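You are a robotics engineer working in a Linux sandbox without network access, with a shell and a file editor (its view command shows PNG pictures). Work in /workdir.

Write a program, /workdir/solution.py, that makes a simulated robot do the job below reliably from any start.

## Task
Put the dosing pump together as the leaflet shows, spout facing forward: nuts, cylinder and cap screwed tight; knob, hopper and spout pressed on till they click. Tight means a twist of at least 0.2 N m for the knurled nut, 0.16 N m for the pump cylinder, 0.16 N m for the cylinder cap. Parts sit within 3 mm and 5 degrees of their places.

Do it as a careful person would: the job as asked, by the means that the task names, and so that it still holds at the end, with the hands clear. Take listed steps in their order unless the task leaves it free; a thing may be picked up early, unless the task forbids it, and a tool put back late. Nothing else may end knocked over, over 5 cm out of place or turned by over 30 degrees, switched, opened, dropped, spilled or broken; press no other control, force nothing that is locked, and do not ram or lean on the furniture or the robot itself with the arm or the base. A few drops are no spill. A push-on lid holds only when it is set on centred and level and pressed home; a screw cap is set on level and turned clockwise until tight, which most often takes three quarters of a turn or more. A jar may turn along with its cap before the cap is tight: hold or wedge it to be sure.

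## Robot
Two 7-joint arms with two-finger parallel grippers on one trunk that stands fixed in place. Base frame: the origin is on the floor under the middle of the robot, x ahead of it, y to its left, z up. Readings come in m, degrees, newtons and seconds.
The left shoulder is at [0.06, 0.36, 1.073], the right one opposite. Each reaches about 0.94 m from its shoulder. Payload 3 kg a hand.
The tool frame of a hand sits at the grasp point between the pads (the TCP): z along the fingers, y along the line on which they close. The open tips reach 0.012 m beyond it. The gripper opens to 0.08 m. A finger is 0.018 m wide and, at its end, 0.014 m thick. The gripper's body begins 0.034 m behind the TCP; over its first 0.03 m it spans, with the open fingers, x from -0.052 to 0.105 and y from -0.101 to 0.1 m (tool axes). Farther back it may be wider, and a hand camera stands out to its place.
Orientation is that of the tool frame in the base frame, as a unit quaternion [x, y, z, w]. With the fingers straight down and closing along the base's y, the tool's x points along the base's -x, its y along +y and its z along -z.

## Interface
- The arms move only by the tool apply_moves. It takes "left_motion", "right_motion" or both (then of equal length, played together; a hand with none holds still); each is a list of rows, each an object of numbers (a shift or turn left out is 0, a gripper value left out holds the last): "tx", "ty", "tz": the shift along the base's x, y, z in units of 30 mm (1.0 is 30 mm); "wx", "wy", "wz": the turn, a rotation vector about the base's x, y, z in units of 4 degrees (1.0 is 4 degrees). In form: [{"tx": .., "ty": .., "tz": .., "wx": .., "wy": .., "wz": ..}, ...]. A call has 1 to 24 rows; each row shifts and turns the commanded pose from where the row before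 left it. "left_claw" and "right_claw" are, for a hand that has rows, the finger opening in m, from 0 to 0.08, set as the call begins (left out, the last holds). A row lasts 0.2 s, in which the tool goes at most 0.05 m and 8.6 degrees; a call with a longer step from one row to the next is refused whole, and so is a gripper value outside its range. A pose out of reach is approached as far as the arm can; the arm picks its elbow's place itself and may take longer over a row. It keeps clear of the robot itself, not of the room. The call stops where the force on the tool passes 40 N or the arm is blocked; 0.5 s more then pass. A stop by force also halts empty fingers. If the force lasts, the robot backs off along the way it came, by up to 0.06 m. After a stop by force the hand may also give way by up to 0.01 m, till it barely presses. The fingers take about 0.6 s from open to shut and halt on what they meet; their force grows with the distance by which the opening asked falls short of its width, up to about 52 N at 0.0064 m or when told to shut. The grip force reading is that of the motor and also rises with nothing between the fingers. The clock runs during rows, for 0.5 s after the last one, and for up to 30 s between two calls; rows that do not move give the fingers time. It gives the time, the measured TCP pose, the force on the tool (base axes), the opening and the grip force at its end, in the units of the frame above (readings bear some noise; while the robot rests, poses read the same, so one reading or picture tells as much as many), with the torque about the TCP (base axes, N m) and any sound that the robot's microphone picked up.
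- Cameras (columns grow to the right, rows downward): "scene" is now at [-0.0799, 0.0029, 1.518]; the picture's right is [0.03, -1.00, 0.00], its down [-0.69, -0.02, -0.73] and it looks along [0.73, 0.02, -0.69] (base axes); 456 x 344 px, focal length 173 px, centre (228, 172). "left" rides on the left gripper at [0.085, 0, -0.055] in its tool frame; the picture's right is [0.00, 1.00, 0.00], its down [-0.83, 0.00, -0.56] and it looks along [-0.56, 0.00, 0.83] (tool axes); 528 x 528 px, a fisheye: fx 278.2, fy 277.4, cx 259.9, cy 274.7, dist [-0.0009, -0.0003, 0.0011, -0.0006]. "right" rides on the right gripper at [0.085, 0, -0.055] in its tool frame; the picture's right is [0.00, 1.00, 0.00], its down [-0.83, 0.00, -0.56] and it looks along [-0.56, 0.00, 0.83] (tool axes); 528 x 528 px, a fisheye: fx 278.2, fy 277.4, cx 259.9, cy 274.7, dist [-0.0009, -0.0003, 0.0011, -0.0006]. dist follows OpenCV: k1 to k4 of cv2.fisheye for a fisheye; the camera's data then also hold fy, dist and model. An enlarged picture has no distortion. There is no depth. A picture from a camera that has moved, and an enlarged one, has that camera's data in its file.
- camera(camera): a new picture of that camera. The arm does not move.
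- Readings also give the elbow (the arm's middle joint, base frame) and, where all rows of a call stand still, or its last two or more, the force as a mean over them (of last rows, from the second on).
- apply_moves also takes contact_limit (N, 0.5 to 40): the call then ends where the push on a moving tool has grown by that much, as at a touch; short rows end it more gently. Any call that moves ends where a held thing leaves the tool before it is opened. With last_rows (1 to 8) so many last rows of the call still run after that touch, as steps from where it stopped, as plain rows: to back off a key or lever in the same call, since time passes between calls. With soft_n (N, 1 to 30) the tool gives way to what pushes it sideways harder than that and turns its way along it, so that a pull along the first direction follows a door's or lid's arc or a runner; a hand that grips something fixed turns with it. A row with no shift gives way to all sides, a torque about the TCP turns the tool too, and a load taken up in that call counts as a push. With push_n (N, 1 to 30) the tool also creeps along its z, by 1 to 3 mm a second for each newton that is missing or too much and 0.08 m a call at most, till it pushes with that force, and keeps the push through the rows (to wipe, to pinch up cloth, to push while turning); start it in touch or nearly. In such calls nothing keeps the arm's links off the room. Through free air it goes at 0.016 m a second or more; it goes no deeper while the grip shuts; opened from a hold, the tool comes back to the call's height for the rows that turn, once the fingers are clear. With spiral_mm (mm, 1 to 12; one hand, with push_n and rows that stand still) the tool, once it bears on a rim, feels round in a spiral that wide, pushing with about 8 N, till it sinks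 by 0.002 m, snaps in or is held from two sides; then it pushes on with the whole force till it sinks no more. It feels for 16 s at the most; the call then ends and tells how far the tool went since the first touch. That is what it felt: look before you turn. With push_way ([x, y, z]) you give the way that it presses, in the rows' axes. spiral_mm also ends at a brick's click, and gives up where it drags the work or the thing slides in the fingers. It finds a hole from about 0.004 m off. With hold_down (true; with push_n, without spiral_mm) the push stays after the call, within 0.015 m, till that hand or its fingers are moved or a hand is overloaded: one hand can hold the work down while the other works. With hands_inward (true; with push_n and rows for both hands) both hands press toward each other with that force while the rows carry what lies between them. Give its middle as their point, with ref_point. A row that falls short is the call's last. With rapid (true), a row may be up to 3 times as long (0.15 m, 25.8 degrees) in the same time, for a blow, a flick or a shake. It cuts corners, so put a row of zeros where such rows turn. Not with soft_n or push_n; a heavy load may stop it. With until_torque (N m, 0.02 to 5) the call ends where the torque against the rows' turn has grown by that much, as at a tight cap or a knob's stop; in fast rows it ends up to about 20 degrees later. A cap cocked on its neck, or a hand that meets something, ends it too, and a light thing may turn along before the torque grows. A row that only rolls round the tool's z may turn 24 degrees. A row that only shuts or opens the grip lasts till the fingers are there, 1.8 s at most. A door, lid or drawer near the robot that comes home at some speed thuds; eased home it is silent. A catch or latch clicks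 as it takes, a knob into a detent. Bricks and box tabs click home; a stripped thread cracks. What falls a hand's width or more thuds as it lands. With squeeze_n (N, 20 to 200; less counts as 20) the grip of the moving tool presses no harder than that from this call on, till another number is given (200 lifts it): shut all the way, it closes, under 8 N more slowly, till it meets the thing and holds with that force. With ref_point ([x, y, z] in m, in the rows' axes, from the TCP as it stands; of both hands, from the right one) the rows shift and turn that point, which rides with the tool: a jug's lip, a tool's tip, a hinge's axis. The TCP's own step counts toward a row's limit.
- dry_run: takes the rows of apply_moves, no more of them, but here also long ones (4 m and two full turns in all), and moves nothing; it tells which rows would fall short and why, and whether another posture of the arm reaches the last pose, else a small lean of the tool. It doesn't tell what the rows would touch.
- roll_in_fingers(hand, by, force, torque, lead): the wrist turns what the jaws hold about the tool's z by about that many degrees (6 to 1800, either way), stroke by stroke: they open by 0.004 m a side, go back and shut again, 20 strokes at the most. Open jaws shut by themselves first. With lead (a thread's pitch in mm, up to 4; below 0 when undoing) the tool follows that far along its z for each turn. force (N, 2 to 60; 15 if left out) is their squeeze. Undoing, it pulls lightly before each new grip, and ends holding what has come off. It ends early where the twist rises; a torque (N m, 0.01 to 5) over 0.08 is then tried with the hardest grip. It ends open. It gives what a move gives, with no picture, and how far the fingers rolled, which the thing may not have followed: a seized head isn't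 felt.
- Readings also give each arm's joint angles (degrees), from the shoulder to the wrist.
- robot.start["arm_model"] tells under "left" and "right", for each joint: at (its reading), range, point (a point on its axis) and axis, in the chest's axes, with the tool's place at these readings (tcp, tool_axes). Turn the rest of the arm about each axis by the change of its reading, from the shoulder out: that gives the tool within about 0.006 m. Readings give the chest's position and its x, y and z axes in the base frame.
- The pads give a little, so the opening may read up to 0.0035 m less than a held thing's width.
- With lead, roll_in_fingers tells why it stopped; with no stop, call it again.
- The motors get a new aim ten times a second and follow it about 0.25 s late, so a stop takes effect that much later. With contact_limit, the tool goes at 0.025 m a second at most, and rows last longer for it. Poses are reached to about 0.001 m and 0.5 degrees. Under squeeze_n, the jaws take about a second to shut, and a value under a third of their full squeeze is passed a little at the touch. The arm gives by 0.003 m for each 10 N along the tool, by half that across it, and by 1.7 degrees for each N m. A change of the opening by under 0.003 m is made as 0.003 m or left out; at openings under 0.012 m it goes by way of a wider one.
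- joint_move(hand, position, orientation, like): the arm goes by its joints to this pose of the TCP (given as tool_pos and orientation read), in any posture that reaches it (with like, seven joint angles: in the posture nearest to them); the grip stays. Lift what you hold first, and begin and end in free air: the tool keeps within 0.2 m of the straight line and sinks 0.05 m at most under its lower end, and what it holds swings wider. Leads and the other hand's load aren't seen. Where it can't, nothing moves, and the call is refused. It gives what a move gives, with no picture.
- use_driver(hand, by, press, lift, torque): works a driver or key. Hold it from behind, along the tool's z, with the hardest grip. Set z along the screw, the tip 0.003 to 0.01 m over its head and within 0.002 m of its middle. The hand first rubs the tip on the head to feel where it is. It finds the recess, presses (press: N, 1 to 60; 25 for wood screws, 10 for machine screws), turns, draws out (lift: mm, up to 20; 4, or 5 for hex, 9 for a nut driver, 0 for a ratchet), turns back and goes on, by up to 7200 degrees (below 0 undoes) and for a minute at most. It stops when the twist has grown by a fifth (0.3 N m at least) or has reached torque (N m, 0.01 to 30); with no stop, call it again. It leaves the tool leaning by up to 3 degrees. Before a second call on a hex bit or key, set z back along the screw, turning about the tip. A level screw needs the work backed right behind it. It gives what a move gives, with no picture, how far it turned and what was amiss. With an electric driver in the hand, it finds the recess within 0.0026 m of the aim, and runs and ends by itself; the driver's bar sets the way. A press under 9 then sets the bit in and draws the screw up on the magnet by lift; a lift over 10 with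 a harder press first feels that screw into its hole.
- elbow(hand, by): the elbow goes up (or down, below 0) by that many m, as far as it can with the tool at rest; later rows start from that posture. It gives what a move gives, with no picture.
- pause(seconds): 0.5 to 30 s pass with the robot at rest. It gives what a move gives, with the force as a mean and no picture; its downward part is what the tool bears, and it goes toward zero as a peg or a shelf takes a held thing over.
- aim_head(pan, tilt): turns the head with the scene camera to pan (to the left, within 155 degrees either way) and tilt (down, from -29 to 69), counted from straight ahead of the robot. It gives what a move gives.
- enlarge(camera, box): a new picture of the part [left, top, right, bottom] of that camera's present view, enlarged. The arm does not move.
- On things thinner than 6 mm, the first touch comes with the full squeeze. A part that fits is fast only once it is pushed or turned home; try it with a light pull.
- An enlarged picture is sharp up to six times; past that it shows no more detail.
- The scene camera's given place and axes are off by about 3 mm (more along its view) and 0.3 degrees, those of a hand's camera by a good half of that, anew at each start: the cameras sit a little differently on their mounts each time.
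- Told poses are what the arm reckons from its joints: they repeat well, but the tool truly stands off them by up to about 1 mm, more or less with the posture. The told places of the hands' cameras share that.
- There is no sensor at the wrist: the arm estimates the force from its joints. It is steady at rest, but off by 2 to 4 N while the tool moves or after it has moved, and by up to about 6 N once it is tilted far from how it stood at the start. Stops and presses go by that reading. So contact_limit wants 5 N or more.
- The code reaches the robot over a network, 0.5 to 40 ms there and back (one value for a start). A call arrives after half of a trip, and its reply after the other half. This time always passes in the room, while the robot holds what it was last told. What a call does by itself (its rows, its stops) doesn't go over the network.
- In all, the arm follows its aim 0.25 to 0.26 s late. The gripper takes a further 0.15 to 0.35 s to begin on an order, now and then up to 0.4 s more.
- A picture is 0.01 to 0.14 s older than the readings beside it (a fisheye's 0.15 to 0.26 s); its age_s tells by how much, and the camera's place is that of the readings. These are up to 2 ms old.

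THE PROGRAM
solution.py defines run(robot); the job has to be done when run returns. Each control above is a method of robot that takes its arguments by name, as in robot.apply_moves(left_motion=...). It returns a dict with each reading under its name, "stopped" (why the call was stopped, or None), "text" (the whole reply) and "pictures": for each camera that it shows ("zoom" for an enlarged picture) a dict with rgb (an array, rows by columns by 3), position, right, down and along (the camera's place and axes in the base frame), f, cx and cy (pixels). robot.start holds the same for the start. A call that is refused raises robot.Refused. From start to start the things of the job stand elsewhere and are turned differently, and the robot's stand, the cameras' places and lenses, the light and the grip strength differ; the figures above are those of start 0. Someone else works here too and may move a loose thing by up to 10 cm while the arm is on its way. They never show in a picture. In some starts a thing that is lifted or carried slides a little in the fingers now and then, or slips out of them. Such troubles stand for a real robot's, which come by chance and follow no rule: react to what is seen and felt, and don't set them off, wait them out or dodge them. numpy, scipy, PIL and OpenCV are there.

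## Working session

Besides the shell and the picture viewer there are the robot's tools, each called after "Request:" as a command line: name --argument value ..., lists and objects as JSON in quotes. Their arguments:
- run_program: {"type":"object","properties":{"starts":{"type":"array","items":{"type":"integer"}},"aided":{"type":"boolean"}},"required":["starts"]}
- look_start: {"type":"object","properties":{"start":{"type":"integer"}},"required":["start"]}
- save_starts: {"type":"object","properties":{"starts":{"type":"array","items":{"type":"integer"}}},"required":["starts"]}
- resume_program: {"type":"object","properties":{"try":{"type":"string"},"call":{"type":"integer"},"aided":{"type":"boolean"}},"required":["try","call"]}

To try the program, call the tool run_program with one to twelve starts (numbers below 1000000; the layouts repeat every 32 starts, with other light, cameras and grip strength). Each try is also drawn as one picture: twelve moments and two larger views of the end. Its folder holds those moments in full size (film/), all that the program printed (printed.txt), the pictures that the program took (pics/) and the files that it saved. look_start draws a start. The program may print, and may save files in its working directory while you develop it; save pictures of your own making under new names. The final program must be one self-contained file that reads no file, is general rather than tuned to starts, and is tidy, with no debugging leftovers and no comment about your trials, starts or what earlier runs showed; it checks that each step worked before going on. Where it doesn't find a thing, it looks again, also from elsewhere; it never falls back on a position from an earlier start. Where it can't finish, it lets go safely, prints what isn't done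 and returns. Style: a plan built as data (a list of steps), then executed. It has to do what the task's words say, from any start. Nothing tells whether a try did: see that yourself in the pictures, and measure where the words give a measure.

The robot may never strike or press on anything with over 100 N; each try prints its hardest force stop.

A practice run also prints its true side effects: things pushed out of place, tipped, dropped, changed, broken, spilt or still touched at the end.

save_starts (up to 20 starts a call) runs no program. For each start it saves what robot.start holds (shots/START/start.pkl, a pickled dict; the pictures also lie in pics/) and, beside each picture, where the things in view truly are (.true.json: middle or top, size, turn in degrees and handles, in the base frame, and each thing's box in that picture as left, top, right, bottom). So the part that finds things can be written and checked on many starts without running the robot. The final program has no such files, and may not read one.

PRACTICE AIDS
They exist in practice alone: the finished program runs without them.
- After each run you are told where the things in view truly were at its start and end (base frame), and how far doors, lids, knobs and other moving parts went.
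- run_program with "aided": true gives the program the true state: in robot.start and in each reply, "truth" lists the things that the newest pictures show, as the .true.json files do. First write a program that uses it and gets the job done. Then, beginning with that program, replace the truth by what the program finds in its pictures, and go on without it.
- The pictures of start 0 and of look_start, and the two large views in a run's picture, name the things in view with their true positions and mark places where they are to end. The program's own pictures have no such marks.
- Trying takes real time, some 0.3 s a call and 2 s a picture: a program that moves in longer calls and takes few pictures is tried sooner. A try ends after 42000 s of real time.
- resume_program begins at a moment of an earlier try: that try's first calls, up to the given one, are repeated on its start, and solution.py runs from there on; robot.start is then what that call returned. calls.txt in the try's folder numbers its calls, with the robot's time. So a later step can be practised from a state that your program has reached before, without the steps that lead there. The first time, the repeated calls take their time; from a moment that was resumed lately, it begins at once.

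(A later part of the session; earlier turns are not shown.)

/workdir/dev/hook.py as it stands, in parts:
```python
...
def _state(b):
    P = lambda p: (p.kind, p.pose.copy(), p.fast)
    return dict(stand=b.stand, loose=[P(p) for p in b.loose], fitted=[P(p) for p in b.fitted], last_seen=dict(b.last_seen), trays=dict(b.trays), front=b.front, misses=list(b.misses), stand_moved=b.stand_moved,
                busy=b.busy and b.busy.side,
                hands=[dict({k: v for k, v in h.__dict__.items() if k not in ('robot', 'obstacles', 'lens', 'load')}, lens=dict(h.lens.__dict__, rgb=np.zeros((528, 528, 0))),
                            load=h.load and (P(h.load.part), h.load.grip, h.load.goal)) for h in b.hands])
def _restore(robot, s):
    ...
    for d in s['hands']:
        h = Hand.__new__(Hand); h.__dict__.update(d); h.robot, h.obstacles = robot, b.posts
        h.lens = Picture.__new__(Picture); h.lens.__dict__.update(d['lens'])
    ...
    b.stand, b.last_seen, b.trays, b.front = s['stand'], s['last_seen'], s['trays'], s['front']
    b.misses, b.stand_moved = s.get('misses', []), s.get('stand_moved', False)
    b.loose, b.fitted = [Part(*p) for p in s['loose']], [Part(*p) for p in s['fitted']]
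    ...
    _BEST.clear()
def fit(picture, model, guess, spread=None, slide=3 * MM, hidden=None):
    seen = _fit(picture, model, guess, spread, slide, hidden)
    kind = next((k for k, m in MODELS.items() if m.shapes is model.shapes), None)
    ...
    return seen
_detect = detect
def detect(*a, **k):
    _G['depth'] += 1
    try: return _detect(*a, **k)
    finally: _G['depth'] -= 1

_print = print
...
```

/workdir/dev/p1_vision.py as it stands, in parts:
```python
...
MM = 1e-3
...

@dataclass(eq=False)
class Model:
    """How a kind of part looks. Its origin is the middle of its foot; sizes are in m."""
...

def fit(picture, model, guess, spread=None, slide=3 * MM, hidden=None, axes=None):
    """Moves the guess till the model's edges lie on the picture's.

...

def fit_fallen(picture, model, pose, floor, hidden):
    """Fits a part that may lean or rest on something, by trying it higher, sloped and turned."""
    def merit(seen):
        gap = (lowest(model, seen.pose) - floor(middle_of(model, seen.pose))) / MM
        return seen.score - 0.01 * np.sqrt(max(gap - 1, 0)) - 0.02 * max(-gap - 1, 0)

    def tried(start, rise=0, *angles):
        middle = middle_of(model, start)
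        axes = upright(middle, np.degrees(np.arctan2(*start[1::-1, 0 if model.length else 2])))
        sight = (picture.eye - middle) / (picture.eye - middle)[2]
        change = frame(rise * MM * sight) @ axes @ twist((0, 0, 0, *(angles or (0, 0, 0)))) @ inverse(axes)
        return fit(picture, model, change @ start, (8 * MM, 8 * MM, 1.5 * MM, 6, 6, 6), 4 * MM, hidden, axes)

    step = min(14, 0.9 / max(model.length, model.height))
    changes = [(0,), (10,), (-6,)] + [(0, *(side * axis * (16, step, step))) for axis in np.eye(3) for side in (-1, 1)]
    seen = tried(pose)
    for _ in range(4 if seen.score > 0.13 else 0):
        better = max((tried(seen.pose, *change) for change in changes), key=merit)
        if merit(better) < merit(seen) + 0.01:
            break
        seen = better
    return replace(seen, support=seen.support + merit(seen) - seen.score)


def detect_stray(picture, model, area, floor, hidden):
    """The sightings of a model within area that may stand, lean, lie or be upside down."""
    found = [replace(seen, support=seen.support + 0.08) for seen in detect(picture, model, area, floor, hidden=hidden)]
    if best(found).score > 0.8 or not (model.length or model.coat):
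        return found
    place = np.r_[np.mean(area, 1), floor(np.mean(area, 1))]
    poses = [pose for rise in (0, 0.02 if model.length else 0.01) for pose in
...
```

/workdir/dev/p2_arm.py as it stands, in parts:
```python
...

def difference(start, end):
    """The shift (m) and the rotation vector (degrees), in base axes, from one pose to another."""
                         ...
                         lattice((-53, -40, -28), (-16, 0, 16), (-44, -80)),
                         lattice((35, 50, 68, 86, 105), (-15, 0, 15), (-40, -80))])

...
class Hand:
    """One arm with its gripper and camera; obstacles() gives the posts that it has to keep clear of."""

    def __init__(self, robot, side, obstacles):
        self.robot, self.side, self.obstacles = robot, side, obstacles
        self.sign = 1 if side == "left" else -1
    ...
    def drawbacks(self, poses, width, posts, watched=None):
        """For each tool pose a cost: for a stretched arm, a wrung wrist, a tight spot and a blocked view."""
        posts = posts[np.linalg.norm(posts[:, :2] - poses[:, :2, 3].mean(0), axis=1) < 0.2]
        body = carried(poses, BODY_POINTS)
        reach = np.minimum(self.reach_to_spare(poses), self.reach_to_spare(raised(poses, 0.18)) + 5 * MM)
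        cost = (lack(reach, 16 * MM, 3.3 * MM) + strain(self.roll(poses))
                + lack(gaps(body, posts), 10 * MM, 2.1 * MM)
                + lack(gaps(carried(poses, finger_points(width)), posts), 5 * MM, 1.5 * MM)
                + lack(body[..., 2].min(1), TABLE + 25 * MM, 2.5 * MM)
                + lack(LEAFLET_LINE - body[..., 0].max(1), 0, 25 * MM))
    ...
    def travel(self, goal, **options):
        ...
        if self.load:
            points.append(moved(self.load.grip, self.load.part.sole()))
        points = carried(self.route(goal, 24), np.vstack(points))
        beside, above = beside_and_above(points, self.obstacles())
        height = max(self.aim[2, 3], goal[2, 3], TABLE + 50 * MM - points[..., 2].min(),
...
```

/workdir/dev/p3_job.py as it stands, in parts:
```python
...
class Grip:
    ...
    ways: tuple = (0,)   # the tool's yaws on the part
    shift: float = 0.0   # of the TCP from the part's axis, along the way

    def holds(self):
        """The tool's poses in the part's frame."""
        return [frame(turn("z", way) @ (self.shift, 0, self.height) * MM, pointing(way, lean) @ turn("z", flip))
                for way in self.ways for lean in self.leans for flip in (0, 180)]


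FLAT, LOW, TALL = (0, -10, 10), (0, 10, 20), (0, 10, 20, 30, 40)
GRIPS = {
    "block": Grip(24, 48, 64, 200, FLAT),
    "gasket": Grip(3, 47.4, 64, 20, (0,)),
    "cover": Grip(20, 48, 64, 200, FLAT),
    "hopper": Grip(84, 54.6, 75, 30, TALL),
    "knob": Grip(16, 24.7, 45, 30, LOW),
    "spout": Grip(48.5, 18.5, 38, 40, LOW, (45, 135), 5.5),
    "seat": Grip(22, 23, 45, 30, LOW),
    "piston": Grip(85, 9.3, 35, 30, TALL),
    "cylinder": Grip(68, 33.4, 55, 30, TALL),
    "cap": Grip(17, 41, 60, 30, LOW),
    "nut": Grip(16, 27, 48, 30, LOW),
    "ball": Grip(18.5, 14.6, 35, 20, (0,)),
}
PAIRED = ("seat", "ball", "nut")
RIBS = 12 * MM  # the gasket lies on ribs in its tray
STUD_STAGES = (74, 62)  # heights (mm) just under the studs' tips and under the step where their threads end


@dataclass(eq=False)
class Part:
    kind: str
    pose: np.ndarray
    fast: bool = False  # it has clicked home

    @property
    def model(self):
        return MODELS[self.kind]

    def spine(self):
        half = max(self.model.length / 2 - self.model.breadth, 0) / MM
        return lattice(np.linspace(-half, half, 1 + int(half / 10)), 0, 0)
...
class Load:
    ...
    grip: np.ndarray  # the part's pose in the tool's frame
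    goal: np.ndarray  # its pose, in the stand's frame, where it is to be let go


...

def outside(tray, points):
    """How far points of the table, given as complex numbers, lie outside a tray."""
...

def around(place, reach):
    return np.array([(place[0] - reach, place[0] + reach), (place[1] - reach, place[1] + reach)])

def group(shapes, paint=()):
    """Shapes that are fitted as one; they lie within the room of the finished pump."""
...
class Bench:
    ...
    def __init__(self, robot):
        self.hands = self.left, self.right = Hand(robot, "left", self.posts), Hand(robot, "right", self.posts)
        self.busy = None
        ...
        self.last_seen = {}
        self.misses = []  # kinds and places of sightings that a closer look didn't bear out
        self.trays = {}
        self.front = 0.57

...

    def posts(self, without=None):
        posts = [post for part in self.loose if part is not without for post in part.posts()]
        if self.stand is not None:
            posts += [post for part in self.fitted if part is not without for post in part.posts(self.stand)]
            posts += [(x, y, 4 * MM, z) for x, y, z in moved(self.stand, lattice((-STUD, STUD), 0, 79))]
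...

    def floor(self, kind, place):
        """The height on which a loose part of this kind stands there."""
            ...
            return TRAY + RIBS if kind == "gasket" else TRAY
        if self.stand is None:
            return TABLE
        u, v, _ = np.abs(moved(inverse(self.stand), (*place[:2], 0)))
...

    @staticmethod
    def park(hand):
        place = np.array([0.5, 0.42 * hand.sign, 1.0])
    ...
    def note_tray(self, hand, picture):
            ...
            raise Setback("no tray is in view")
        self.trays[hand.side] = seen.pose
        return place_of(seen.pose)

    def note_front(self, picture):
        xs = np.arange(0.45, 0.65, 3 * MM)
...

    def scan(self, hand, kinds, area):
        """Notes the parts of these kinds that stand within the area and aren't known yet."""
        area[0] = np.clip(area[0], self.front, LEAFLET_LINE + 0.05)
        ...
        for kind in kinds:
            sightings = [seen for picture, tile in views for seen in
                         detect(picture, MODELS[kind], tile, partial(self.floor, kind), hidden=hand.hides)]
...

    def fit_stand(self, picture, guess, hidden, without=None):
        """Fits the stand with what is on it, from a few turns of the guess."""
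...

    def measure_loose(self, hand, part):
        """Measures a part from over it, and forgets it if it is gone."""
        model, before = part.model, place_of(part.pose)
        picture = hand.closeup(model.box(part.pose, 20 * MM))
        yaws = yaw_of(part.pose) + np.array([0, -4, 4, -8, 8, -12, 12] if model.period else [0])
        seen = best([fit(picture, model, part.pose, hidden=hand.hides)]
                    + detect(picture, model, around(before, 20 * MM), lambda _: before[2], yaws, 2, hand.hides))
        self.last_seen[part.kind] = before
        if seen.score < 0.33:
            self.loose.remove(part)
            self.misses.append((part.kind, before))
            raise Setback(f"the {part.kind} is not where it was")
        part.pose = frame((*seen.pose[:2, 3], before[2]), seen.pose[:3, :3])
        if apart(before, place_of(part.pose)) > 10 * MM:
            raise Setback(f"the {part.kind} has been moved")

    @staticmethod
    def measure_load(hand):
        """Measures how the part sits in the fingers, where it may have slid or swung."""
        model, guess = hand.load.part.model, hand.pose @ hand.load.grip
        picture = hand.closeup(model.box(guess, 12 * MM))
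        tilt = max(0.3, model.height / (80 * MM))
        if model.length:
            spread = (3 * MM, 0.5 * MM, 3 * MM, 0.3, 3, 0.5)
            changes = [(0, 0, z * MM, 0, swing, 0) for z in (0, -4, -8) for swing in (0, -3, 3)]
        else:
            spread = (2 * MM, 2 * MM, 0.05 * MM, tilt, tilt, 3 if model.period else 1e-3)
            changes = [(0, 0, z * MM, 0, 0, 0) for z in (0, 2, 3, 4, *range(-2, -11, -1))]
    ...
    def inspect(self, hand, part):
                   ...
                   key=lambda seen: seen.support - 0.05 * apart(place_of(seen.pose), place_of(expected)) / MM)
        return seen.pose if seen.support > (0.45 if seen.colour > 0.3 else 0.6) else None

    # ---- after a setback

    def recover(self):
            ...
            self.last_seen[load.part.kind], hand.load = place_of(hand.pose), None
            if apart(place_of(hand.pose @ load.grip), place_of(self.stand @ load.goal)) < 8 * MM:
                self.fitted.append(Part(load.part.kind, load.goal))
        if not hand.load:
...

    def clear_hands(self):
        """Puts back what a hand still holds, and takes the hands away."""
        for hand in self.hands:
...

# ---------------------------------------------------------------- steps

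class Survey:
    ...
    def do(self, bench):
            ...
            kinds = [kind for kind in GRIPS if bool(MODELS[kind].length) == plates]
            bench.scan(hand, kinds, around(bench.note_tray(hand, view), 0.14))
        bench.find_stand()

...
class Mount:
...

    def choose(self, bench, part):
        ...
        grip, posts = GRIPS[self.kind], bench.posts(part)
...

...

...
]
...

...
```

View /tmp/m.png

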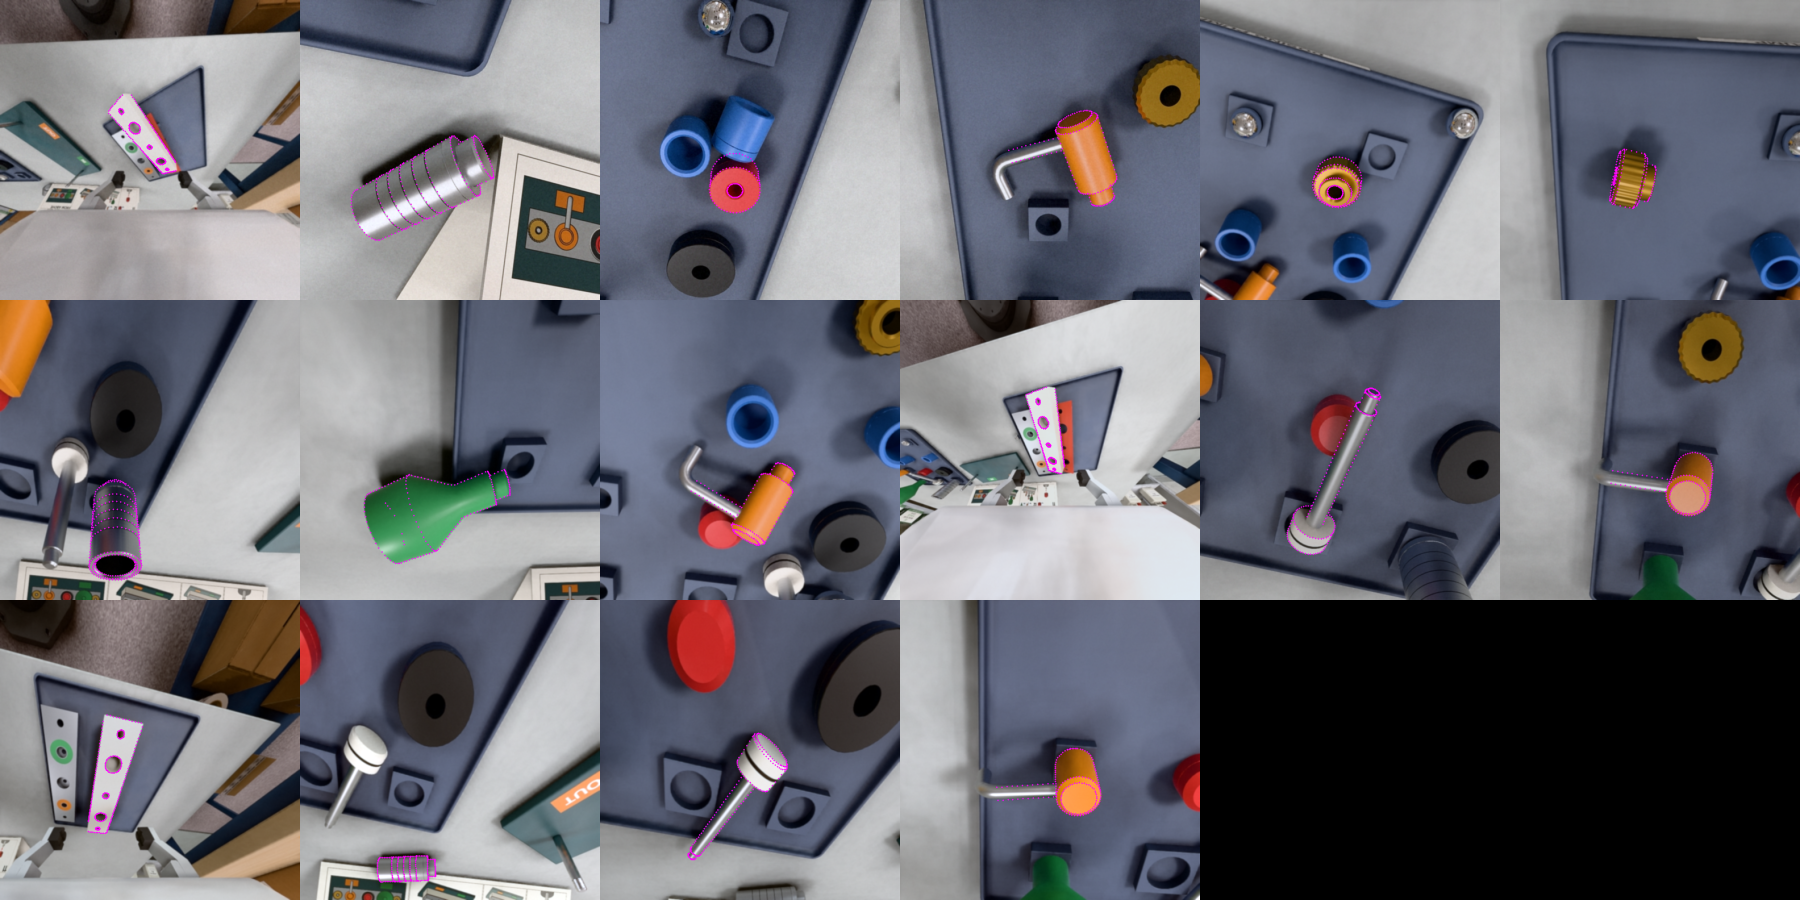

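```bash
cd /workdir && python3 - <<'E'
def rep(a,b):
    global s
    assert s.count(a)==1,(s.count(a),a)
    s=s.replace(a,b)
def between(a,b,new):
    global s
    i=s.index(a); j=s.index(b,i)
    s=s[:i]+new+s[j:]

p='dev/p1_vision.py'; s=open(p).read()
between('def fit_fallen(','def detect_stray(','''def fit_fallen(picture, model, pose, floor, hidden):
    """Fits a part that may lean or rest on something, by trying it higher, sloped and turned."""
    def gap(pose):
        return (lowest(model, pose) - floor(middle_of(model, pose))) / MM

    def merit(seen):
        return seen.score - 0.01 * np.sqrt(max(gap(seen.pose) - 1, 0)) - 0.02 * max(-gap(seen.pose) - 1, 0)

    def lifted(pose, rise):
        sight = picture.eye - middle_of(model, pose)
        return frame(rise * MM * sight / sight[2]) @ pose

    def tried(start, rise=0, angles=(0, 0, 0)):
        start = lifted(start, rise)
        axes = upright(middle_of(model, start), yaw_of(start[:, 0 if model.length else 2:]))
        start = axes @ twist((0, 0, 0, *angles)) @ inverse(axes) @ start
        return fit(picture, model, start, (8 * MM, 8 * MM, 1.5 * MM, 6, 6, 6), 4 * MM, hidden, axes)

    step = min(14, 0.9 / max(model.length, model.height))
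    changes = [(0,), (10,), (-6,)] + [(0, side * axis * (16, step, step)) for axis in np.eye(3) for side in (-1, 1)]
    seen = tried(pose)
    for _ in range(4 if seen.score > 0.13 else 0):
        better = max((tried(seen.pose, *change) for change in changes), key=merit)
        if merit(better) < merit(seen) + 0.01:
            break
        seen = better
    return Sighting(lifted(seen.pose, max(0, -gap(seen.pose))), seen.support + merit(seen) - seen.score, seen.colour)


''')
s+='''

def turned_like(model, pose, other):
    """Of the turns about its axis in which the model looks as in this pose, the nearest to another pose."""
    change = inverse(pose) @ other
    angle = np.degrees(np.arctan2(change[1, 0] - change[0, 1], change[0, 0] + change[1, 1]))
    return pose @ upright((0, 0, 0), model.period * round(angle / model.period) if model.period else angle)
'''
open(p,'w').write(s)

p='dev/p2_arm.py'; s=open(p).read()
rep('''def difference(start, end):''','''def drawn_back(poses, distance):
    """Tool poses, each moved backward along its fingers."""
    result = np.array(poses)
    result[..., :3, 3] -= np.asarray(distance)[..., None] * poses[..., :3, 2]
    return result


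def difference(start, end):''')
rep('''                         lattice((35, 50, 68, 86, 105), (-15, 0, 15), (-40, -80))])''','''                         lattice((35, 50, 68, 86, 105), (-15, 0, 15), (-40, -80)),
                         (circle(6)[:, None] * 48 - UP * np.array([[130], [190], [250]])).reshape(-1, 3) * MM])''')
rep('''"""One arm with its gripper and camera; obstacles() gives the posts that it has to keep clear of."""

    def __init__(self, robot, side, obstacles):
        self.robot, self.side, self.obstacles = robot, side, obstacles''','''"""One arm with its gripper and camera; the bench tells what it has to keep clear of."""

    def __init__(self, robot, side, bench):
        self.robot, self.side, self.bench = robot, side, bench''')
rep('''        posts = posts[np.linalg.norm(posts[:, :2] - poses[:, :2, 3].mean(0), axis=1) < 0.2]
        body = carried(poses, BODY_POINTS)
''','''        body, outward = carried(poses, BODY_POINTS), poses[:, :2, 3] - self.shoulder[:2]
        low, high = body.min((0, 1)), body.max((0, 1))
        posts = posts[(np.abs(posts[:, :2] - (low + high)[:2] / 2) < (high - low)[:2] / 2 + 0.04).all(1)]
        pointing_out = (poses[:, :2, 2] * outward).sum(1) / np.linalg.norm(outward, axis=1)
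''')
rep('''        cost = (lack(reach, 16 * MM, 3.3 * MM) + strain(self.roll(poses))
''','''        cost = (lack(reach, 16 * MM, 3.3 * MM) + strain(self.roll(poses)) + lack(-pointing_out, -0.65, 0.01)
''')
rep("lack(body[..., 2].min(1), TABLE + 25 * MM, 2.5 * MM)","lack(self.bench.headroom(body), 10 * MM, 1.4 * MM)")
rep("self.load.part.sole()","self.load.part.hull()")
rep("beside_and_above(points, self.obstacles())","beside_and_above(points, self.bench.posts())")
open(p,'w').write(s)

p='dev/p3_job.py'; s=open(p).read()
between('    shift: float = 0.0 ','@dataclass\nclass Load','''    shift: float = 0.0   # of the TCP from the part's axis, along the way
    spare: float = 10.5  # by how much the fingers may stay short of it
    waists: tuple = ()   # the heights at which it is taken from the side, if not the same

    def holds(self):
        """The tool's poses in the part's frame."""
        return [frame(turn("z", way) @ (self.shift, 0, self.height) * MM, pointing(way, lean) @ turn("z", flip))
                for way in self.ways for lean in self.leans for flip in (0, 180)]


FLAT, LOW, TALL = (0, -10, 10), (0, 10, 20), (0, 10, 20, 30, 40)
GRIPS = {
    "block": Grip(24, 48, 64, 200, FLAT),
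    "gasket": Grip(3, 47.4, 64, 20, (0,)),
    "cover": Grip(20, 48, 64, 200, FLAT),
    "hopper": Grip(84, 54.6, 75, 30, TALL, waists=(78,)),
    "knob": Grip(16, 24.7, 45, 30, LOW),
    "spout": Grip(48.5, 18.5, 38, 40, LOW, (45, 135), 5.5),
    "seat": Grip(22, 23, 45, 30, LOW),
    "piston": Grip(85, 9.3, 35, 30, TALL, waists=(50, 70)),
    "cylinder": Grip(68, 33.4, 55, 30, TALL, waists=(45, 62)),
    "cap": Grip(17, 41, 60, 30, LOW),
    "nut": Grip(16, 27, 48, 30, LOW),
    "ball": Grip(18.5, 14.6, 35, 20, (0,), spare=1),
}
PAIRED = ("seat", "ball", "nut")
# The rests that parts have in their trays: offset along the part, length, breadth and height (mm).
RESTS = {
    "ball": [(0, 24, 24, 5)],
    "spout": [(0, 24, 24, 10)],
    "hopper": [(0, 28, 28, 10)],
    "piston": [(0, 37, 37, 8)],
    "cylinder": [(0, 37, 37, 8)],
    "gasket": [(u, 10, 36, 12) for u in (-75, -25, 25, 75)],
}
STUD_STAGES = (74, 62)  # heights (mm) just under the studs' tips and under the step where their threads end


@dataclass(eq=False)
class Part:
    kind: str
    pose: np.ndarray
    fast: bool = False   # it has clicked home
    stray: bool = False  # it has left its place in the tray, and may rest in any posture
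    snags: tuple = ()    # the tool's poses in which taking it has failed

    @property
    def model(self):
        return MODELS[self.kind]

    @property
    def fallen(self):
        return tilt_of(self.pose) > 32

    def spine(self):
        half = max(self.model.length / 2 - self.model.breadth, 0) / MM
        return lattice(np.linspace(-half, half, 1 + int(half / 10)), 0, 0)

    def core(self, levels):
        """Points in its own frame, on so many levels from its top down, that it keeps within its breadth of."""
        spine = lattice(0, (0, -20, -40), 0) if self.kind == "spout" else self.spine()
        return (spine + UP * np.linspace(self.model.height, 0, levels)[:, None, None]).reshape(-1, 3)

    def hull(self):
        return (self.core(2)[:, None] + circle(8) * self.model.breadth).reshape(-1, 3)

    def posts(self, base=np.eye(4)):
        """Upright posts that cover it: rows of x, y, radius and top."""
        pose, breadth = base @ self.pose, self.model.breadth
        slope = np.hypot(*pose[:2, 2])
        levels = 1 + int(self.model.height * slope / (12 * MM)) + self.fallen
        return [(x, y, breadth, z + slope * breadth) for x, y, z in moved(pose, self.core(levels))]

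    def holds(self):
        """The tool's poses, in its frame, in which it could be taken, sorted by how they lean to its axis."""
        grip = GRIPS[self.kind]
        if not self.fallen:
            turns = np.array([upright((0, 0, 0), yaw) for yaw in np.arange(0, 360, self.model.period or 15)])
            return [turns @ hold for hold in grip.holds()]
        level = inverse(self.pose) @ frame(place_of(self.pose), turn("ZY", (yaw_of(self.pose[:, 2:]), tilt_of(self.pose))))
        turns = np.array([level @ upright((0, 0, 0), yaw) for yaw in range(0, 360, 15)])
        grips = [replace(grip, leans=range(0, 51, 10))]
        grips += [replace(grip, leans=range(55, 121, 5), height=waist) for waist in grip.waists or [grip.height]]
        if self.model.squat:
            grips += [replace(grip, leans=range(125, 181, 5), height=self.model.height / MM - grip.height)]
        return [turns @ hold for each in grips for hold in replace(each, ways=(0,), shift=0).holds()]


''')
rep('''    goal: np.ndarray  # its pose, in the stand's frame, where it is to be let go
''','''    goal: np.ndarray = None  # its pose, in the stand's frame, where it is to be let go, if it is to be mounted
    tries: int = 0
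''')
between('def outside(','def around(','''def outside(pose, points, length=MODELS["tray"].length, breadth=2 * MODELS["tray"].breadth):
    """How far points of the table, given as complex numbers, lie outside a rectangle, such as a tray."""
    local = (points - flat(place_of(pose))) / flat(pose[:, 0])
    return np.maximum(np.abs(local.real) - length / 2, np.abs(local.imag) - breadth / 2)


''')
rep('Hand(robot, "left", self.posts), Hand(robot, "right", self.posts)','Hand(robot, "left", self), Hand(robot, "right", self)')
rep('''        self.misses = []  # kinds and places of sightings that a closer look didn't bear out
        self.trays = {}
''','''        self.misses = []  # sightings that a closer look didn't bear out
        self.trays = {}
        self.terraces = []  # low rectangles, each over those before it: pose, length, breadth and top
''')
between('    def floor(self','        if self.stand is None:\n            return TABLE','''    def headroom(self, points):
        """How far each set of points keeps above the table, the trays, their rests and the stand's plate."""
        spots, ground = points[..., 0] + 1j * points[..., 1], np.full(points.shape[:-1], TABLE)
        plate = [] if self.stand is None else [(self.stand, 244 * MM, 124 * MM, TABLE + MODELS["stand"].face)]
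        for pose, length, breadth, top in self.terraces + plate:
            ground[outside(pose, spots, length, breadth) < 0] = top
        return (points[..., 2] - ground).min(-1)

    def floor(self, place):
        """The height on which a loose part lies there."""
        if self.in_tray(place):
            return TRAY
''')
rep('''        self.trays[hand.side] = seen.pose
''','''        self.trays[hand.side] = seen.pose
        self.terraces += [(seen.pose, 286 * MM, 246 * MM, TABLE + 11 * MM), (seen.pose, 264 * MM, 224 * MM, TRAY)]
''')
rep('''    def note_front(self''','''    def note_rests(self, tray):
        for part in self.loose:
            if outside(tray, flat(place_of(part.pose))) < 0:
                pose = part.pose if part.model.length else frame(place_of(part.pose), tray[:3, :3])
                self.terraces += [(pose @ frame((u * MM, 0, 0)), length * MM, breadth * MM, TRAY + height * MM)
                                  for u, length, breadth, height in RESTS.get(part.kind, ())]

    def note_front(self''')
rep('''        return place_of(seen.pose)

    def note_rests''','''        return seen.pose

    def note_rests''')
rep('''    def scan(self, hand, kinds, area):
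        """Notes the parts of these kinds that stand within the area and aren't known yet."""''','''    def scan(self, hand, kinds, area, stray=False):
        """Notes the parts of these kinds within the area that aren't known yet."""''')
between('''            sightings = [seen for picture, tile in views''','    def fit_stand(','''            floor = (lambda _: TRAY + 12 * MM) if kind == "gasket" and not stray else self.floor
            sightings = [seen for picture, tile in views for seen in
                         (detect_stray if stray else detect)(picture, MODELS[kind], tile, floor, hidden=hand.hides)]
            for seen in sorted(sightings, key=lambda seen: -seen.score - 0.25 * self.in_tray(seen.pose[:, 3], 20 * MM)):
                part, posts = Part(kind, seen.pose, stray=stray), self.posts()
                face = moved(part.pose, UP * part.model.face)
                in_the_clear = gaps(np.linspace(face, eye, 60), posts[posts[:, 3] > face[2] - 6 * MM]) > 3 * MM
                mistaken = any(miss.kind == kind and alike(miss.pose, part.pose, 8 * MM, 25) for miss in self.misses)
                if seen.score > (0.45 if stray else 0.3) and in_the_clear and not mistaken and self.missing(kind):
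                    self.loose.insert(0 if stray else len(self.loose), part)

    def find(self, kind):
        """A loose part of this kind; while one is missing, the table is searched for it."""
        if self.missing(kind):
            for hand, area in self.lookouts(self.last_seen.get(kind, (0.76, 0.35 if MODELS[kind].length else -0.25))):
                self.scan(hand, [kind], area, stray=True)
                if not self.missing(kind):
                    break
        for part in self.loose:
            if part.kind == kind:
                return part
        self.misses.clear()
        raise Setback(f"the {kind} is nowhere to be seen")

''')
rep('''def group(shapes''','''def alike(pose, other, distance, degrees):
    """Whether two poses have about the same place and axis."""
    return apart(place_of(pose), place_of(other)) < distance and tilt_of(inverse(pose) @ other) < degrees


def group(shapes''')
between('    def measure_loose(','    @staticmethod\n    def measure_load','''    def measure_loose(self, hand, part):
        """Measures a part from over it, and forgets it if it is gone."""
        model, before = part.model, part.pose
        picture, middle = hand.closeup(model.box(before, 20 * MM)), middle_of(model, before)
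        if part.stray:
            found = detect_stray(picture, model, around(middle, 20 * MM), self.floor, hand.hides)
            if part.kind != "ball":
                found.append(fit_fallen(picture, model, before, self.floor, hand.hides))
        else:
            yaws = yaw_of(before) + np.array([0, -4, 4, -8, 8, -12, 12] if model.period else [0])
            found = detect(picture, model, around(middle, 20 * MM), lambda _: before[2, 3], yaws, 2, hand.hides)
            found.append(fit(picture, model, before, hidden=hand.hides))
        twins = [other.pose for other in self.loose if other.kind == part.kind and other is not part]
        seen = best(seen for seen in found if not any(alike(seen.pose, twin, 8 * MM, 180) for twin in twins))
        self.last_seen[part.kind] = middle
        if seen.score < (0.45 if part.stray else 0.33):
            self.loose.remove(part)
            self.misses.append(part)
            raise Setback(f"the {part.kind} is not where it was")
        part.pose = turned_like(model, seen.pose, before)
        if not part.stray:
            part.pose[2, 3] = before[2, 3]
        if apart(middle, middle_of(model, part.pose)) > 8 * MM or np.linalg.norm(difference(before, part.pose)[1]) > 14:
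            part.stray = True
            raise Setback(f"the {part.kind} lies otherwise than thought")

''')
rep("        tilt = max(0.3, model.height / (80 * MM))\n","        tilt = 2.5 if hand.load.part.stray else max(0.3, model.height / (80 * MM))\n")
rep('''            if apart(place_of(hand.pose @ load.grip), place_of(self.stand @ load.goal)) < 8 * MM:
''','''            if load.goal is not None and alike(hand.pose @ load.grip, self.stand @ load.goal, 8 * MM, 15):
''')
between('''
    def clear_hands(self):''','# ---------------------------------------------------------------- steps','''

# ---------------------------------------------------------------- taking parts up and setting them down

def shortfall(bench, part, poses):
    """How far the fingers have to stay back from these poses to keep clear of the ground."""
    tips = np.vstack([finger_points(width * MM)[:12] for width in (GRIPS[part.kind].opening, GRIPS[part.kind].width)])
    back = np.zeros(len(poses))
    for _ in range(2):
        lacking = 1.2 * MM - bench.headroom(carried(drawn_back(poses, back), tips))
        back += np.maximum(lacking, 0) / np.maximum(-poses[:, 2, 2], 0.3)
    return back


def cost_of_taking(bench, hand, part, holds, posts):
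    poses, grip = part.pose @ holds, GRIPS[part.kind]
    back = shortfall(bench, part, poses)
    cost = hand.drawbacks(drawn_back(poses, back), grip.opening * MM, posts, moved(part.pose, UP * part.model.face))
    for snag in part.snags:
        cost += 6 * (poses[:, :3, 1] @ snag[:3, 1]) ** 12
    return cost + (back / (7 * MM)) ** 2 + lack(-back, -grip.spare * MM, 0.4 * MM) + np.abs(hand.roll(poses) - hand.wrist) / 200


def pick_up(bench, hand, part, hold):
    grip = GRIPS[part.kind]
    over = 110 if part.model.length else 60 if part.fallen else 45
    bench.use(hand).travel(raised(part.pose @ hold, over * MM), claw=grip.opening * MM)
    bench.measure_loose(hand, part)
    grasp = drawn_back(part.pose @ hold, shortfall(bench, part, (part.pose @ hold)[None])[0])
    near = drawn_back(grasp, 15 * MM if part.fallen else 0)
    hand.move(raised(near, 30 * MM))
    try:
        hand.move(near, grasp, contact_limit=8)
        if (place_of(part.pose @ hold) - place_of(hand.pose)) @ grasp[:3, 2] > (grip.spare + 2.5) * MM:
            raise Setback(f"the fingers met something on the way to the {part.kind}")
        hand.close_on(grip.width * MM, grip.squeeze)
    except Setback:
        part.stray, part.snags = True, (*part.snags, grasp)
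        raise
    held = inverse(hand.pose) @ part.pose
    held[1, 3] -= moved(held, UP * hold[2, 3])[1]
    bench.loose.remove(part)
    hand.load = Load(part, held)
    hand.rise(20 * MM, stride=10 * MM)


def free_spots(bench, hand, part):
    """The roomiest flat places in and between the trays that the hand reaches, with a cost for each."""
    cell, (right, left) = 5 * MM, sorted(tray[1, 3] for tray in bench.trays.values())
    xs, ys = np.arange(bench.front, LEAFLET_LINE, cell), np.arange(right - 0.18, left + 0.18, cell)
    grid = np.stack(np.broadcast_arrays(xs[:, None], ys[None, :], 0.0), -1)
    ground, spots = -bench.headroom(grid[:, :, None]), grid[..., 0] + 1j * grid[..., 1]
    in_tray = np.min([outside(tray, spots) for tray in bench.trays.values()], 0) < 0
    free = (ground < TRAY + MM) & (in_tray | ((right < ys) & (ys < left)))
    for x, y, radius, _ in bench.posts(part):
        free &= np.abs(spots - complex(x, y)) > radius + 8 * MM
    room = cell * cv2.distanceTransform(np.pad(free, 1).astype(np.uint8), cv2.DIST_L2, 5)[1:-1, 1:-1] - part.model.breadth
    cost = (lack(room, 30 * MM, 12 * MM) + lack(room, 8 * MM, MM) + 1.0 * ~in_tray - room / (50 * MM)
            + lack(-np.abs(spots - flat(hand.shoulder)), -0.68, 35 * MM) + ~in_tray * lack(xs - bench.front, 0.1, 0.02)[:, None])
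    found = []
    for _ in range(16 if part.model.length else 6):
        index = np.unravel_index(np.argmin(cost), cost.shape)
        found.append((grid[index] + UP * ground[index], cost[index]))
        cost[np.abs(spots - spots[index]) < 40 * MM] = np.inf
    return found


def way_down(bench, hand, part, grip, spots):
    """The cost and the tool's pose of the best way to let go of a part that is held so.

    It is to stand; where the hand can't lean far enough for that, it is laid with its top toward the arm."""
    model, posts, width = part.model, bench.posts(part), (GRIPS[part.kind].width + 10) * MM
    erect = np.degrees(np.arctan2(-grip[0, 2], -grip[2, 2]))
    places = np.array([upright(place, yaw) for place, _ in spots for yaw in range(0, 360, 15)])
    fixed = np.repeat([cost for _, cost in spots], 24)
    options = [(np.inf, None)]
    for lying in (0, -90, 90) if model.coat else (0,):
        for slant in (0, -8, 8, -16, 16, -24, 24) if model.squat and model.coat else (0,):
            lean = wrapped(erect + lying + slant)
            if not -82 < lean < 35 or abs(lean) > abs(lean - slant):
                continue
            poses = places @ resting(model, np.zeros(3), pointing(0, lean) @ grip[:3, :3])
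            tools = poses @ inverse(grip)
            drop = np.max([0 * fixed, 8 * MM - bench.headroom(carried(tools, BODY_POINTS)),
                           MM - bench.headroom(carried(tools, finger_points(width)))], 0)
            tools[:, 2, 3] += drop
            hull = carried(poses, part.hull())
            cost = (fixed + hand.drawbacks(tools, width, posts) + (slant / 11) ** 2 + abs(lean) / 40
                    + (drop / (5 * MM if model.squat or model.length or lying else 1.5 * MM)) ** 2
                    + lack(gaps(hull, posts), 22 * MM, 4 * MM))
            if lying:
                top = poses[:, 0, 2] + 1j * poses[:, 1, 2]
                cost += 18 + (np.angle(top / flat(hand.shoulder - spots[0][0]), deg=True) / 45) ** 2
            elif model.period:
                yaws = np.degrees(np.arctan2(poses[:, 1, 0], poses[:, 0, 0]))
                cost += lack(-np.abs(wrapped(yaws - yaw_of(bench.stand), model.period)), -60, 20 if model.length else 100)
                cost += lack(bench.headroom(hull), -MM, 0.5 * MM)
            options.append((cost.min(), tools[np.argmin(cost)]))
    return min(options, key=lambda option: option[0])


def set_down(bench, hand):
    """Lets go of the hand's load on a free spot."""
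    part, grip = hand.load.part, hand.load.grip
    _, goal = way_down(bench, hand, part, grip, free_spots(bench, hand, part))
    if goal is None:
        raise Setback(f"the {part.kind} can't be set down")
    above = raised(frame(place_of(goal), pointing(heading(goal))), 80 * MM)
    bench.use(hand).travel(above)
    hand.travel(raised(goal, 20 * MM))
    hand.move(raised(goal, -MM), contact_limit=8, still=1)
    pose, hand.load = hand.pose @ grip, None
    if tilt_of(pose) < 45:
        pose = resting(part.model, np.r_[middle_of(part.model, pose)[:2], bench.floor(place_of(pose))], levelled(pose)[:3, :3])
    bench.loose.insert(0, Part(part.kind, pose, stray=True))
    hand.move(claw=hand.width + 12 * MM, still=1)
    clear = drawn_back(hand.aim, 35 * MM)
    hand.move(clear, raised(clear, 20 * MM + part.model.height))
    hand.travel(raised(frame(place_of(hand.aim), above[:3, :3]), 0))


def best_move(bench, part, posts):
    """The cost, the hand and the hold of the best way to take a part up and set it down better."""
    options = [(np.inf, None, None)]
    for hand in bench.hands:
        picks = []
        for holds in part.holds():
            poses = part.pose @ holds
            holds = holds[(poses[:, 2, 2] < -0.55) & (hand.reach_to_spare(poses) > 0)]
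            if len(holds):
                cost = cost_of_taking(bench, hand, part, holds, posts)
                picks.append((cost.min(), holds[np.argmin(cost)]))
        spots = free_spots(bench, hand, part) if picks else None
        for cost, hold in sorted(picks, key=lambda pick: pick[0]):
            if cost < min(2 * HOPELESS, *(option[0] for option in options)):
                grasp = drawn_back(hold, shortfall(bench, part, (part.pose @ hold)[None])[0])
                options.append((cost + way_down(bench, hand, part, inverse(grasp), spots)[0], hand, hold))
    return min(options, key=lambda option: option[0])


def rearrange(bench, part):
    """Sets down better a part that can't be mounted from where it lies, or else moves what is in its way."""
    cost, hand, hold = best_move(bench, part, bench.posts(part))
    options = [(cost, part, hand, hold)]
    for other in bench.loose if cost > 2 * HOPELESS else ():
        if other is not part and apart(place_of(other.pose), place_of(part.pose)) < 0.15:
            then = best_move(bench, part, bench.posts(part, other))[0]
            if then < cost - 15:
                first, hand, hold = best_move(bench, other, bench.posts(other))
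                options.append((first + then + 5, other, hand, hold))
    cost, chosen, hand, hold = min(options, key=lambda option: option[0])
    if cost > 4 * HOPELESS:
        bench.loose.remove(part)
        bench.misses.append(part)
        raise Setback(f"no hand gets at the {part.kind}")
    pick_up(bench, hand, chosen, hold)
    set_down(bench, hand)


''')
rep('''    def posts(self, without=None):
        posts = [post for part in self.loose if part is not without for post in part.posts()]''','''    def posts(self, *without):
        posts = [post for part in self.loose if part not in without for post in part.posts()]''')
rep("for part in self.fitted if part is not without for post","for part in self.fitted if part not in without for post")
rep('''            bench.scan(hand, kinds, around(bench.note_tray(hand, view), 0.14))
''','''            tray = bench.note_tray(hand, view)
            bench.scan(hand, kinds, around(place_of(tray), 0.14))
            bench.note_rests(tray)
''')
between('    def choose(self','    def aim(self','''    def choose(self, bench, part):
        """The cost, the hand, its hold and the part's turn at its place that have the fewest drawbacks."""
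        grip, posts = GRIPS[self.kind], bench.posts(part)
        options = [(np.inf,)]
        for hand in () if part.fallen else bench.hands:
            for holds in part.holds():
                picks, places = part.pose @ holds, bench.site(self.u, self.release) @ holds
                if min(hand.reach_to_spare(picks).max(), hand.reach_to_spare(places).max()) < 0:
                    continue
                picking = cost_of_taking(bench, hand, part, holds, posts) + abs(lean_of(holds[0])) / 12
                placing = hand.drawbacks(places, (grip.width + 10) * MM, posts, place_of(bench.site(self.u, self.entry)))
                cost = picking[:, None] + placing + np.abs(hand.roll(picks)[:, None] - hand.roll(places)) / 100
                i, j = np.unravel_index(np.argmin(cost), cost.shape)
                options.append((cost[i, j], hand, holds[i], holds[j] @ inverse(holds[i])))
        return min(options, key=lambda option: option[0])

    def take(self, bench):
        for _ in range(4):
            part = bench.find(self.kind)
            cost, *choice = self.choose(bench, part)
            if cost < 2 * HOPELESS:
                hand, hold, turning = choice
                pick_up(bench, hand, part, hold)
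                hand.load.goal = frame((self.u * MM, 0, self.release * MM)) @ turning
                return hand
            rearrange(bench, part)
        raise Setback(f"no hand can take the {self.kind} to its place")

''')
rep('''        hand = next((bench.use(hand) for hand in bench.hands if hand.load), None) or self.take(bench)
''','''        hand = bench.busy
        if hand.load and (hand.load.goal is None or hand.load.tries == 2):
            set_down(bench, hand)
        if not hand.load:
            hand = self.take(bench)
        hand.load.tries += 1
''')
rep("bench.loose.insert(0, Part(self.kind, seen))","bench.loose.insert(0, Part(self.kind, seen))")
rep("ATTEMPTS = 5","ATTEMPTS = 10")
rep('''        bench.clear_hands()
''','''        if bench.busy and bench.busy.load:
            set_down(bench, bench.busy)
        bench.use(None)
''')
open(p,'w').write(s)

p='dev/hook.py'; s=open(p).read()
rep("P = lambda p: (p.kind, p.pose.copy(), p.fast)","P = lambda p: (p.kind, p.pose.copy(), p.fast, p.stray, p.snags)")
rep("misses=list(b.misses)","misses=[P(p) for p in b.misses], terraces=list(b.terraces)")
rep("('robot', 'obstacles', 'lens', 'load')","('robot', 'bench', 'lens', 'load')")
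rep("h.robot, h.obstacles = robot, b.posts","h.robot, h.bench = robot, b")
rep("b.misses, b.stand_moved = s.get('misses', []), s.get('stand_moved', False)","b.misses, b.stand_moved, b.terraces = [Part(*p) for p in s.get('misses', []) if len(p) > 2], s.get('stand_moved', False), s.get('terraces', [])")
rep('''def fit(picture, model, guess, spread=None, slide=3 * MM, hidden=None):
    seen = _fit(picture, model, guess, spread, slide, hidden)''','''def fit(picture, model, guess, spread=None, slide=3 * MM, hidden=None, axes=None):
    seen = _fit(picture, model, guess, spread, slide, hidden, axes)''')
rep('''_detect = detect
def detect(*a, **k):
    _G['depth'] += 1
    try: return _detect(*a, **k)
    finally: _G['depth'] -= 1
''','''def _deep(f):
    def g(*a, **k):
        _G['depth'] += 1
        try: return f(*a, **k)
        finally: _G['depth'] -= 1
    return g
detect, detect_stray, fit_fallen = _deep(detect), _deep(detect_stray), _deep(fit_fallen)
_best_move, _set_down, _choose = best_move, set_down, Mount.choose
def best_move(bench, part, posts):
    t = _time.process_time(); r = _best_move(bench, part, posts)
    log(f"plan move {part.kind} tilt {tilt_of(part.pose):.0f} at {_mm(middle_of(part.model, part.pose), 0)} cost {r[0]:.1f}",
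        r[1] and f"{r[1].side} lean {lean_of(part.pose @ r[2]):.0f} heading {heading(part.pose @ r[2]):.0f} waist {r[2][2, 3] / MM:.0f}", f"cpu {_time.process_time() - t:.1f}")
    return r
def set_down(bench, hand):
    log('set down', hand.load.part.kind); _set_down(bench, hand); log('is down', _mm(place_of(bench.loose[0].pose), 0), f"tilt {tilt_of(bench.loose[0].pose):.0f}")
def _choose_logged(self, bench, part):
    r = _choose(self, bench, part); log(f"plan mount {part.kind} tilt {tilt_of(part.pose):.0f} cost {r[0]:.1f}"); return r
Mount.choose = _choose_logged
''')
open(p,'w').write(s)
E
sed -i 's/partial(b.floor,kind)/b.floor/' tools/t_fallen.py; tools/dev.sh; cat tools/t_scan.py | head -40; cat tools/t_plan.py | head -60
```

```text
exec(open('/workdir/tools/whole.py').read())
class R: pass
for i in sorted(map(int,os.listdir('/workdir/data/survey'))):
    fs=sorted(glob.glob(f'/workdir/data/survey/{i}/*.png')); D=[load(f) for f in fs]
    r=R(); r.start=pickle.load(open(f'/workdir/shots/{i}/start.pkl','rb')); b=Bench(r); T=things(i)
    L=Picture(D[0],white=white(D[0])); W=Picture(D[1],white=white(D[1])); Z=Picture(D[2],white=white(D[1]))
    b.left.pose=frame((.70,.32,1.04),pointing(0)); b.right.pose=frame((.72,-.2,1.0),pointing(0))
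    b.left.view=lambda:L; b.right.view=lambda:W; b.right.closeup=lambda p:Z
    out=f'{i:2d}'; t0=time.process_time()
    for hand,plates in ((b.right,False),(b.left,True)):
        v=hand.view(); b.note_front(v); t=b.note_tray(hand,v); c=flat(t); sc=fit(v,MODELS['tray'],b.trays[hand.side],hidden=hand.hides)
        kinds=[k for k in GRIPS if bool(MODELS[k].length)==plates]
        mid=np.mean([true_pose(x)[:2,3] for x in T if x['name'].split()[1] in kinds],0)
        out+=f' front {b.front:.3f} tray {sc.support:.2f} {sc.colour:.2f} yaw {wrapped(yaw_of(b.trays[hand.side])-[x for x in T if x['name'].split()[1]==('block' if plates else 'spout')][0]['yaw'],180):.1f} off {np.array([c.real,c.imag])-mid}'
        b.scan(hand,kinds,around((c.real,c.imag),.14))
    print(out,'%.1fs'%(time.process_time()-t0))
    o=''
    for p in b.loose:
        tr=min((true_pose(t) for t in T if t['name'].split()[1]==p.kind),key=lambda q:apart(q[:2,3],p.pose[:2,3]))
        o+=f' {p.kind[:4]} {apart(tr[:2,3],p.pose[:2,3])*1e3:.0f}'+(f'/{wrapped(yaw_of(p.pose)-yaw_of(tr),p.model.period):.0f}' if p.model.period else '')
    print('  ',len(b.loose),o)
exec(open('/workdir/tools/whole.py').read())
import io,contextlib
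TRUE_L=float(os.environ.get('TL',.2))
class Mock:
    class Refused(Exception): pass
    def __init__(s,i):
        s.start=pickle.load(open(f'/workdir/shots/{i}/start.pkl','rb')); s.r={k:v for k,v in s.start.items() if k!='pictures'}; s.t=0; s.T=things(i); s.notes=[]; s.calls=0
        s.P={h:frame(s.r[h+'_tool_pos'],Rotation.from_quat(s.r[h+'_orientation']).as_matrix()) for h in ('left','right')}
        s.stand=true_pose([t for t in s.T if 'stand' in t['name']][0]); s.stud=None; s.worst={}; s.drags=[]; s.spun=0
    def w(s,k,v):
        if v<s.worst.get(k,(9e9,))[0]: s.worst[k]=(v,s.step)
    def apply_moves(s,**k):
        side='left' if 'left_motion' in k else 'right'; h=getattr(s.b,side); rows=k[side+'_motion']; assert 1<=len(rows)<=24; s.calls+=1
        stopped=None
        if side+'_claw' in k:
            c=k[side+'_claw']
            if c==0:
                near=min([(apart(p.pose[:2,3],s.P[side][:2,3]),GRIPS[p.kind].width) for p in s.b.loose]+[(apart(moved(s.stand,[u*MM,0,0]),s.P[side][:2,3]),7.5) for u in (-93,93)])
                c=near[1]*MM if near[0]<.008 and 'until_torque' not in k else 0.0
                s.stud=c==7.5*MM
            else: s.stud=False
            s.r[side+'_width']=c; s.t+=.6
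        for r in rows:
            v=np.array([r.get(x,0) for x in ROW_KEYS],float); sh=v[:3]*.03; ro=v[3:]*4
            assert np.linalg.norm(sh)<=.05 and (np.linalg.norm(ro)<=8.6 or (abs(ro[2])<=24.001 and not sh.any()))
            s.t+=max(.2,np.linalg.norm(sh)/.025 if 'contact_limit' in k else 0)
            P=s.P[side]
            if s.stud and np.hypot(*sh[:2])>1e-4:
                c=flat(s.stand[:2,3]); a=flat(s.stand[:2,0]); g=flat(P[:2,3]); sd=np.sign(((g-c)/a).real); w=flat(sh)/abs(flat(sh))
                e=w*np.exp(2j*np.arctan(np.tan(np.angle(a*sd/w)/2)*np.exp(-abs(flat(sh))/TRUE_L))); c=c+.093*a*sd+flat(sh)-.093*e
                s.stand=upright((c.real,c.imag,TABLE),np.degrees(np.angle(e*sd))); s.w('tray',BringNear().room(s.b,np.array(c),np.array(e))*1e3)
            s.P[side]=P=frame(P[:3,3]+sh,Rotation.from_rotvec(np.radians(ro)).as_matrix()@P[:3,:3])
            s.w('reach',h.reach_to_spare(P)*1e3); s.w('roll',164-abs(h.roll(P)))
            posts=s.b.posts(); posts=posts[np.hypot(*(posts[:,:2]-P[:2,3]).T)>.012]
            if len(posts) and not s.stud: s.w('gap',gaps(moved(P,BODY_POINTS),posts)*1e3)
            s.w('leaf',(.92-moved(P,BODY_POINTS)[:,0].max())*1e3)
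        s.t+=.5
        s.r[side+'_tool_pos']=P[:3,3]; s.r[side+'_orientation']=Rotation.from_matrix(P[:3,:3]).as_quat(); s.r[side+'_joint angles']=[0]*6+[h.roll(P)*h.sign-45]
        r=dict(s.r,stopped=None)
        if 'contact_limit' not in k and len(rows)==1 and -.2<rows[0].get('tz',0)<-.1 and s.r[side+'_width']<.04 and not h.load:
            r['heard']='snap'
        return r
    def roll_in_fingers(s,**k): s.t+=13; return dict(s.r,stopped='torque asked for')
def go(i):
    m=Mock(i); b=m.b=Bench(m); log=[]
    Hand.calibrate=lambda s:None; Hand.view=lambda s:None
    b.note_front=lambda p:setattr(b,'front',FRONT[i])
    def note_tray(hand,p):
        if hand.side=='left': q=true_pose([t for t in m.T if 'gasket' in t['name']][0])
        else: q=upright(true_pose([t for t in m.T if 'knob' in t['name']][0])[:3,3],[t for t in m.T if 'spout' in t['name']][0]['yaw'])@frame((-.033,0,0))
        b.trays[hand.side]=q; return q[:3,3]
    b.note_tray=note_tray
    b.scan=lambda h,kinds,a:b.loose.extend(Part(t['name'].split()[1],true_pose(t)) for t in m.T if t['name'].split()[1] in kinds)
    def find_stand():
        next(b.lookouts((.75,.06) if b.stand is None else place_of(b.stand))); b.stand=m.stand.copy(); m.drags.append((*m.stand[:2,3].round(3).tolist(),round(yaw_of(m.stand))))
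    b.find_stand=find_stand; b.measure_loose=b.measure_load=b.measure_stand=lambda *a,**k:None; b.measure_fitted=lambda h,p:p.pose
    globals()['fit']=lambda *a,**k:Sighting(a[2],0,0)
    old=Mount.choose
    def choose(self,bench,part):
        c=old(self,bench,part); h,hold,tu=c; pl=bench.site(self.u,self.release)@tu@hold
```

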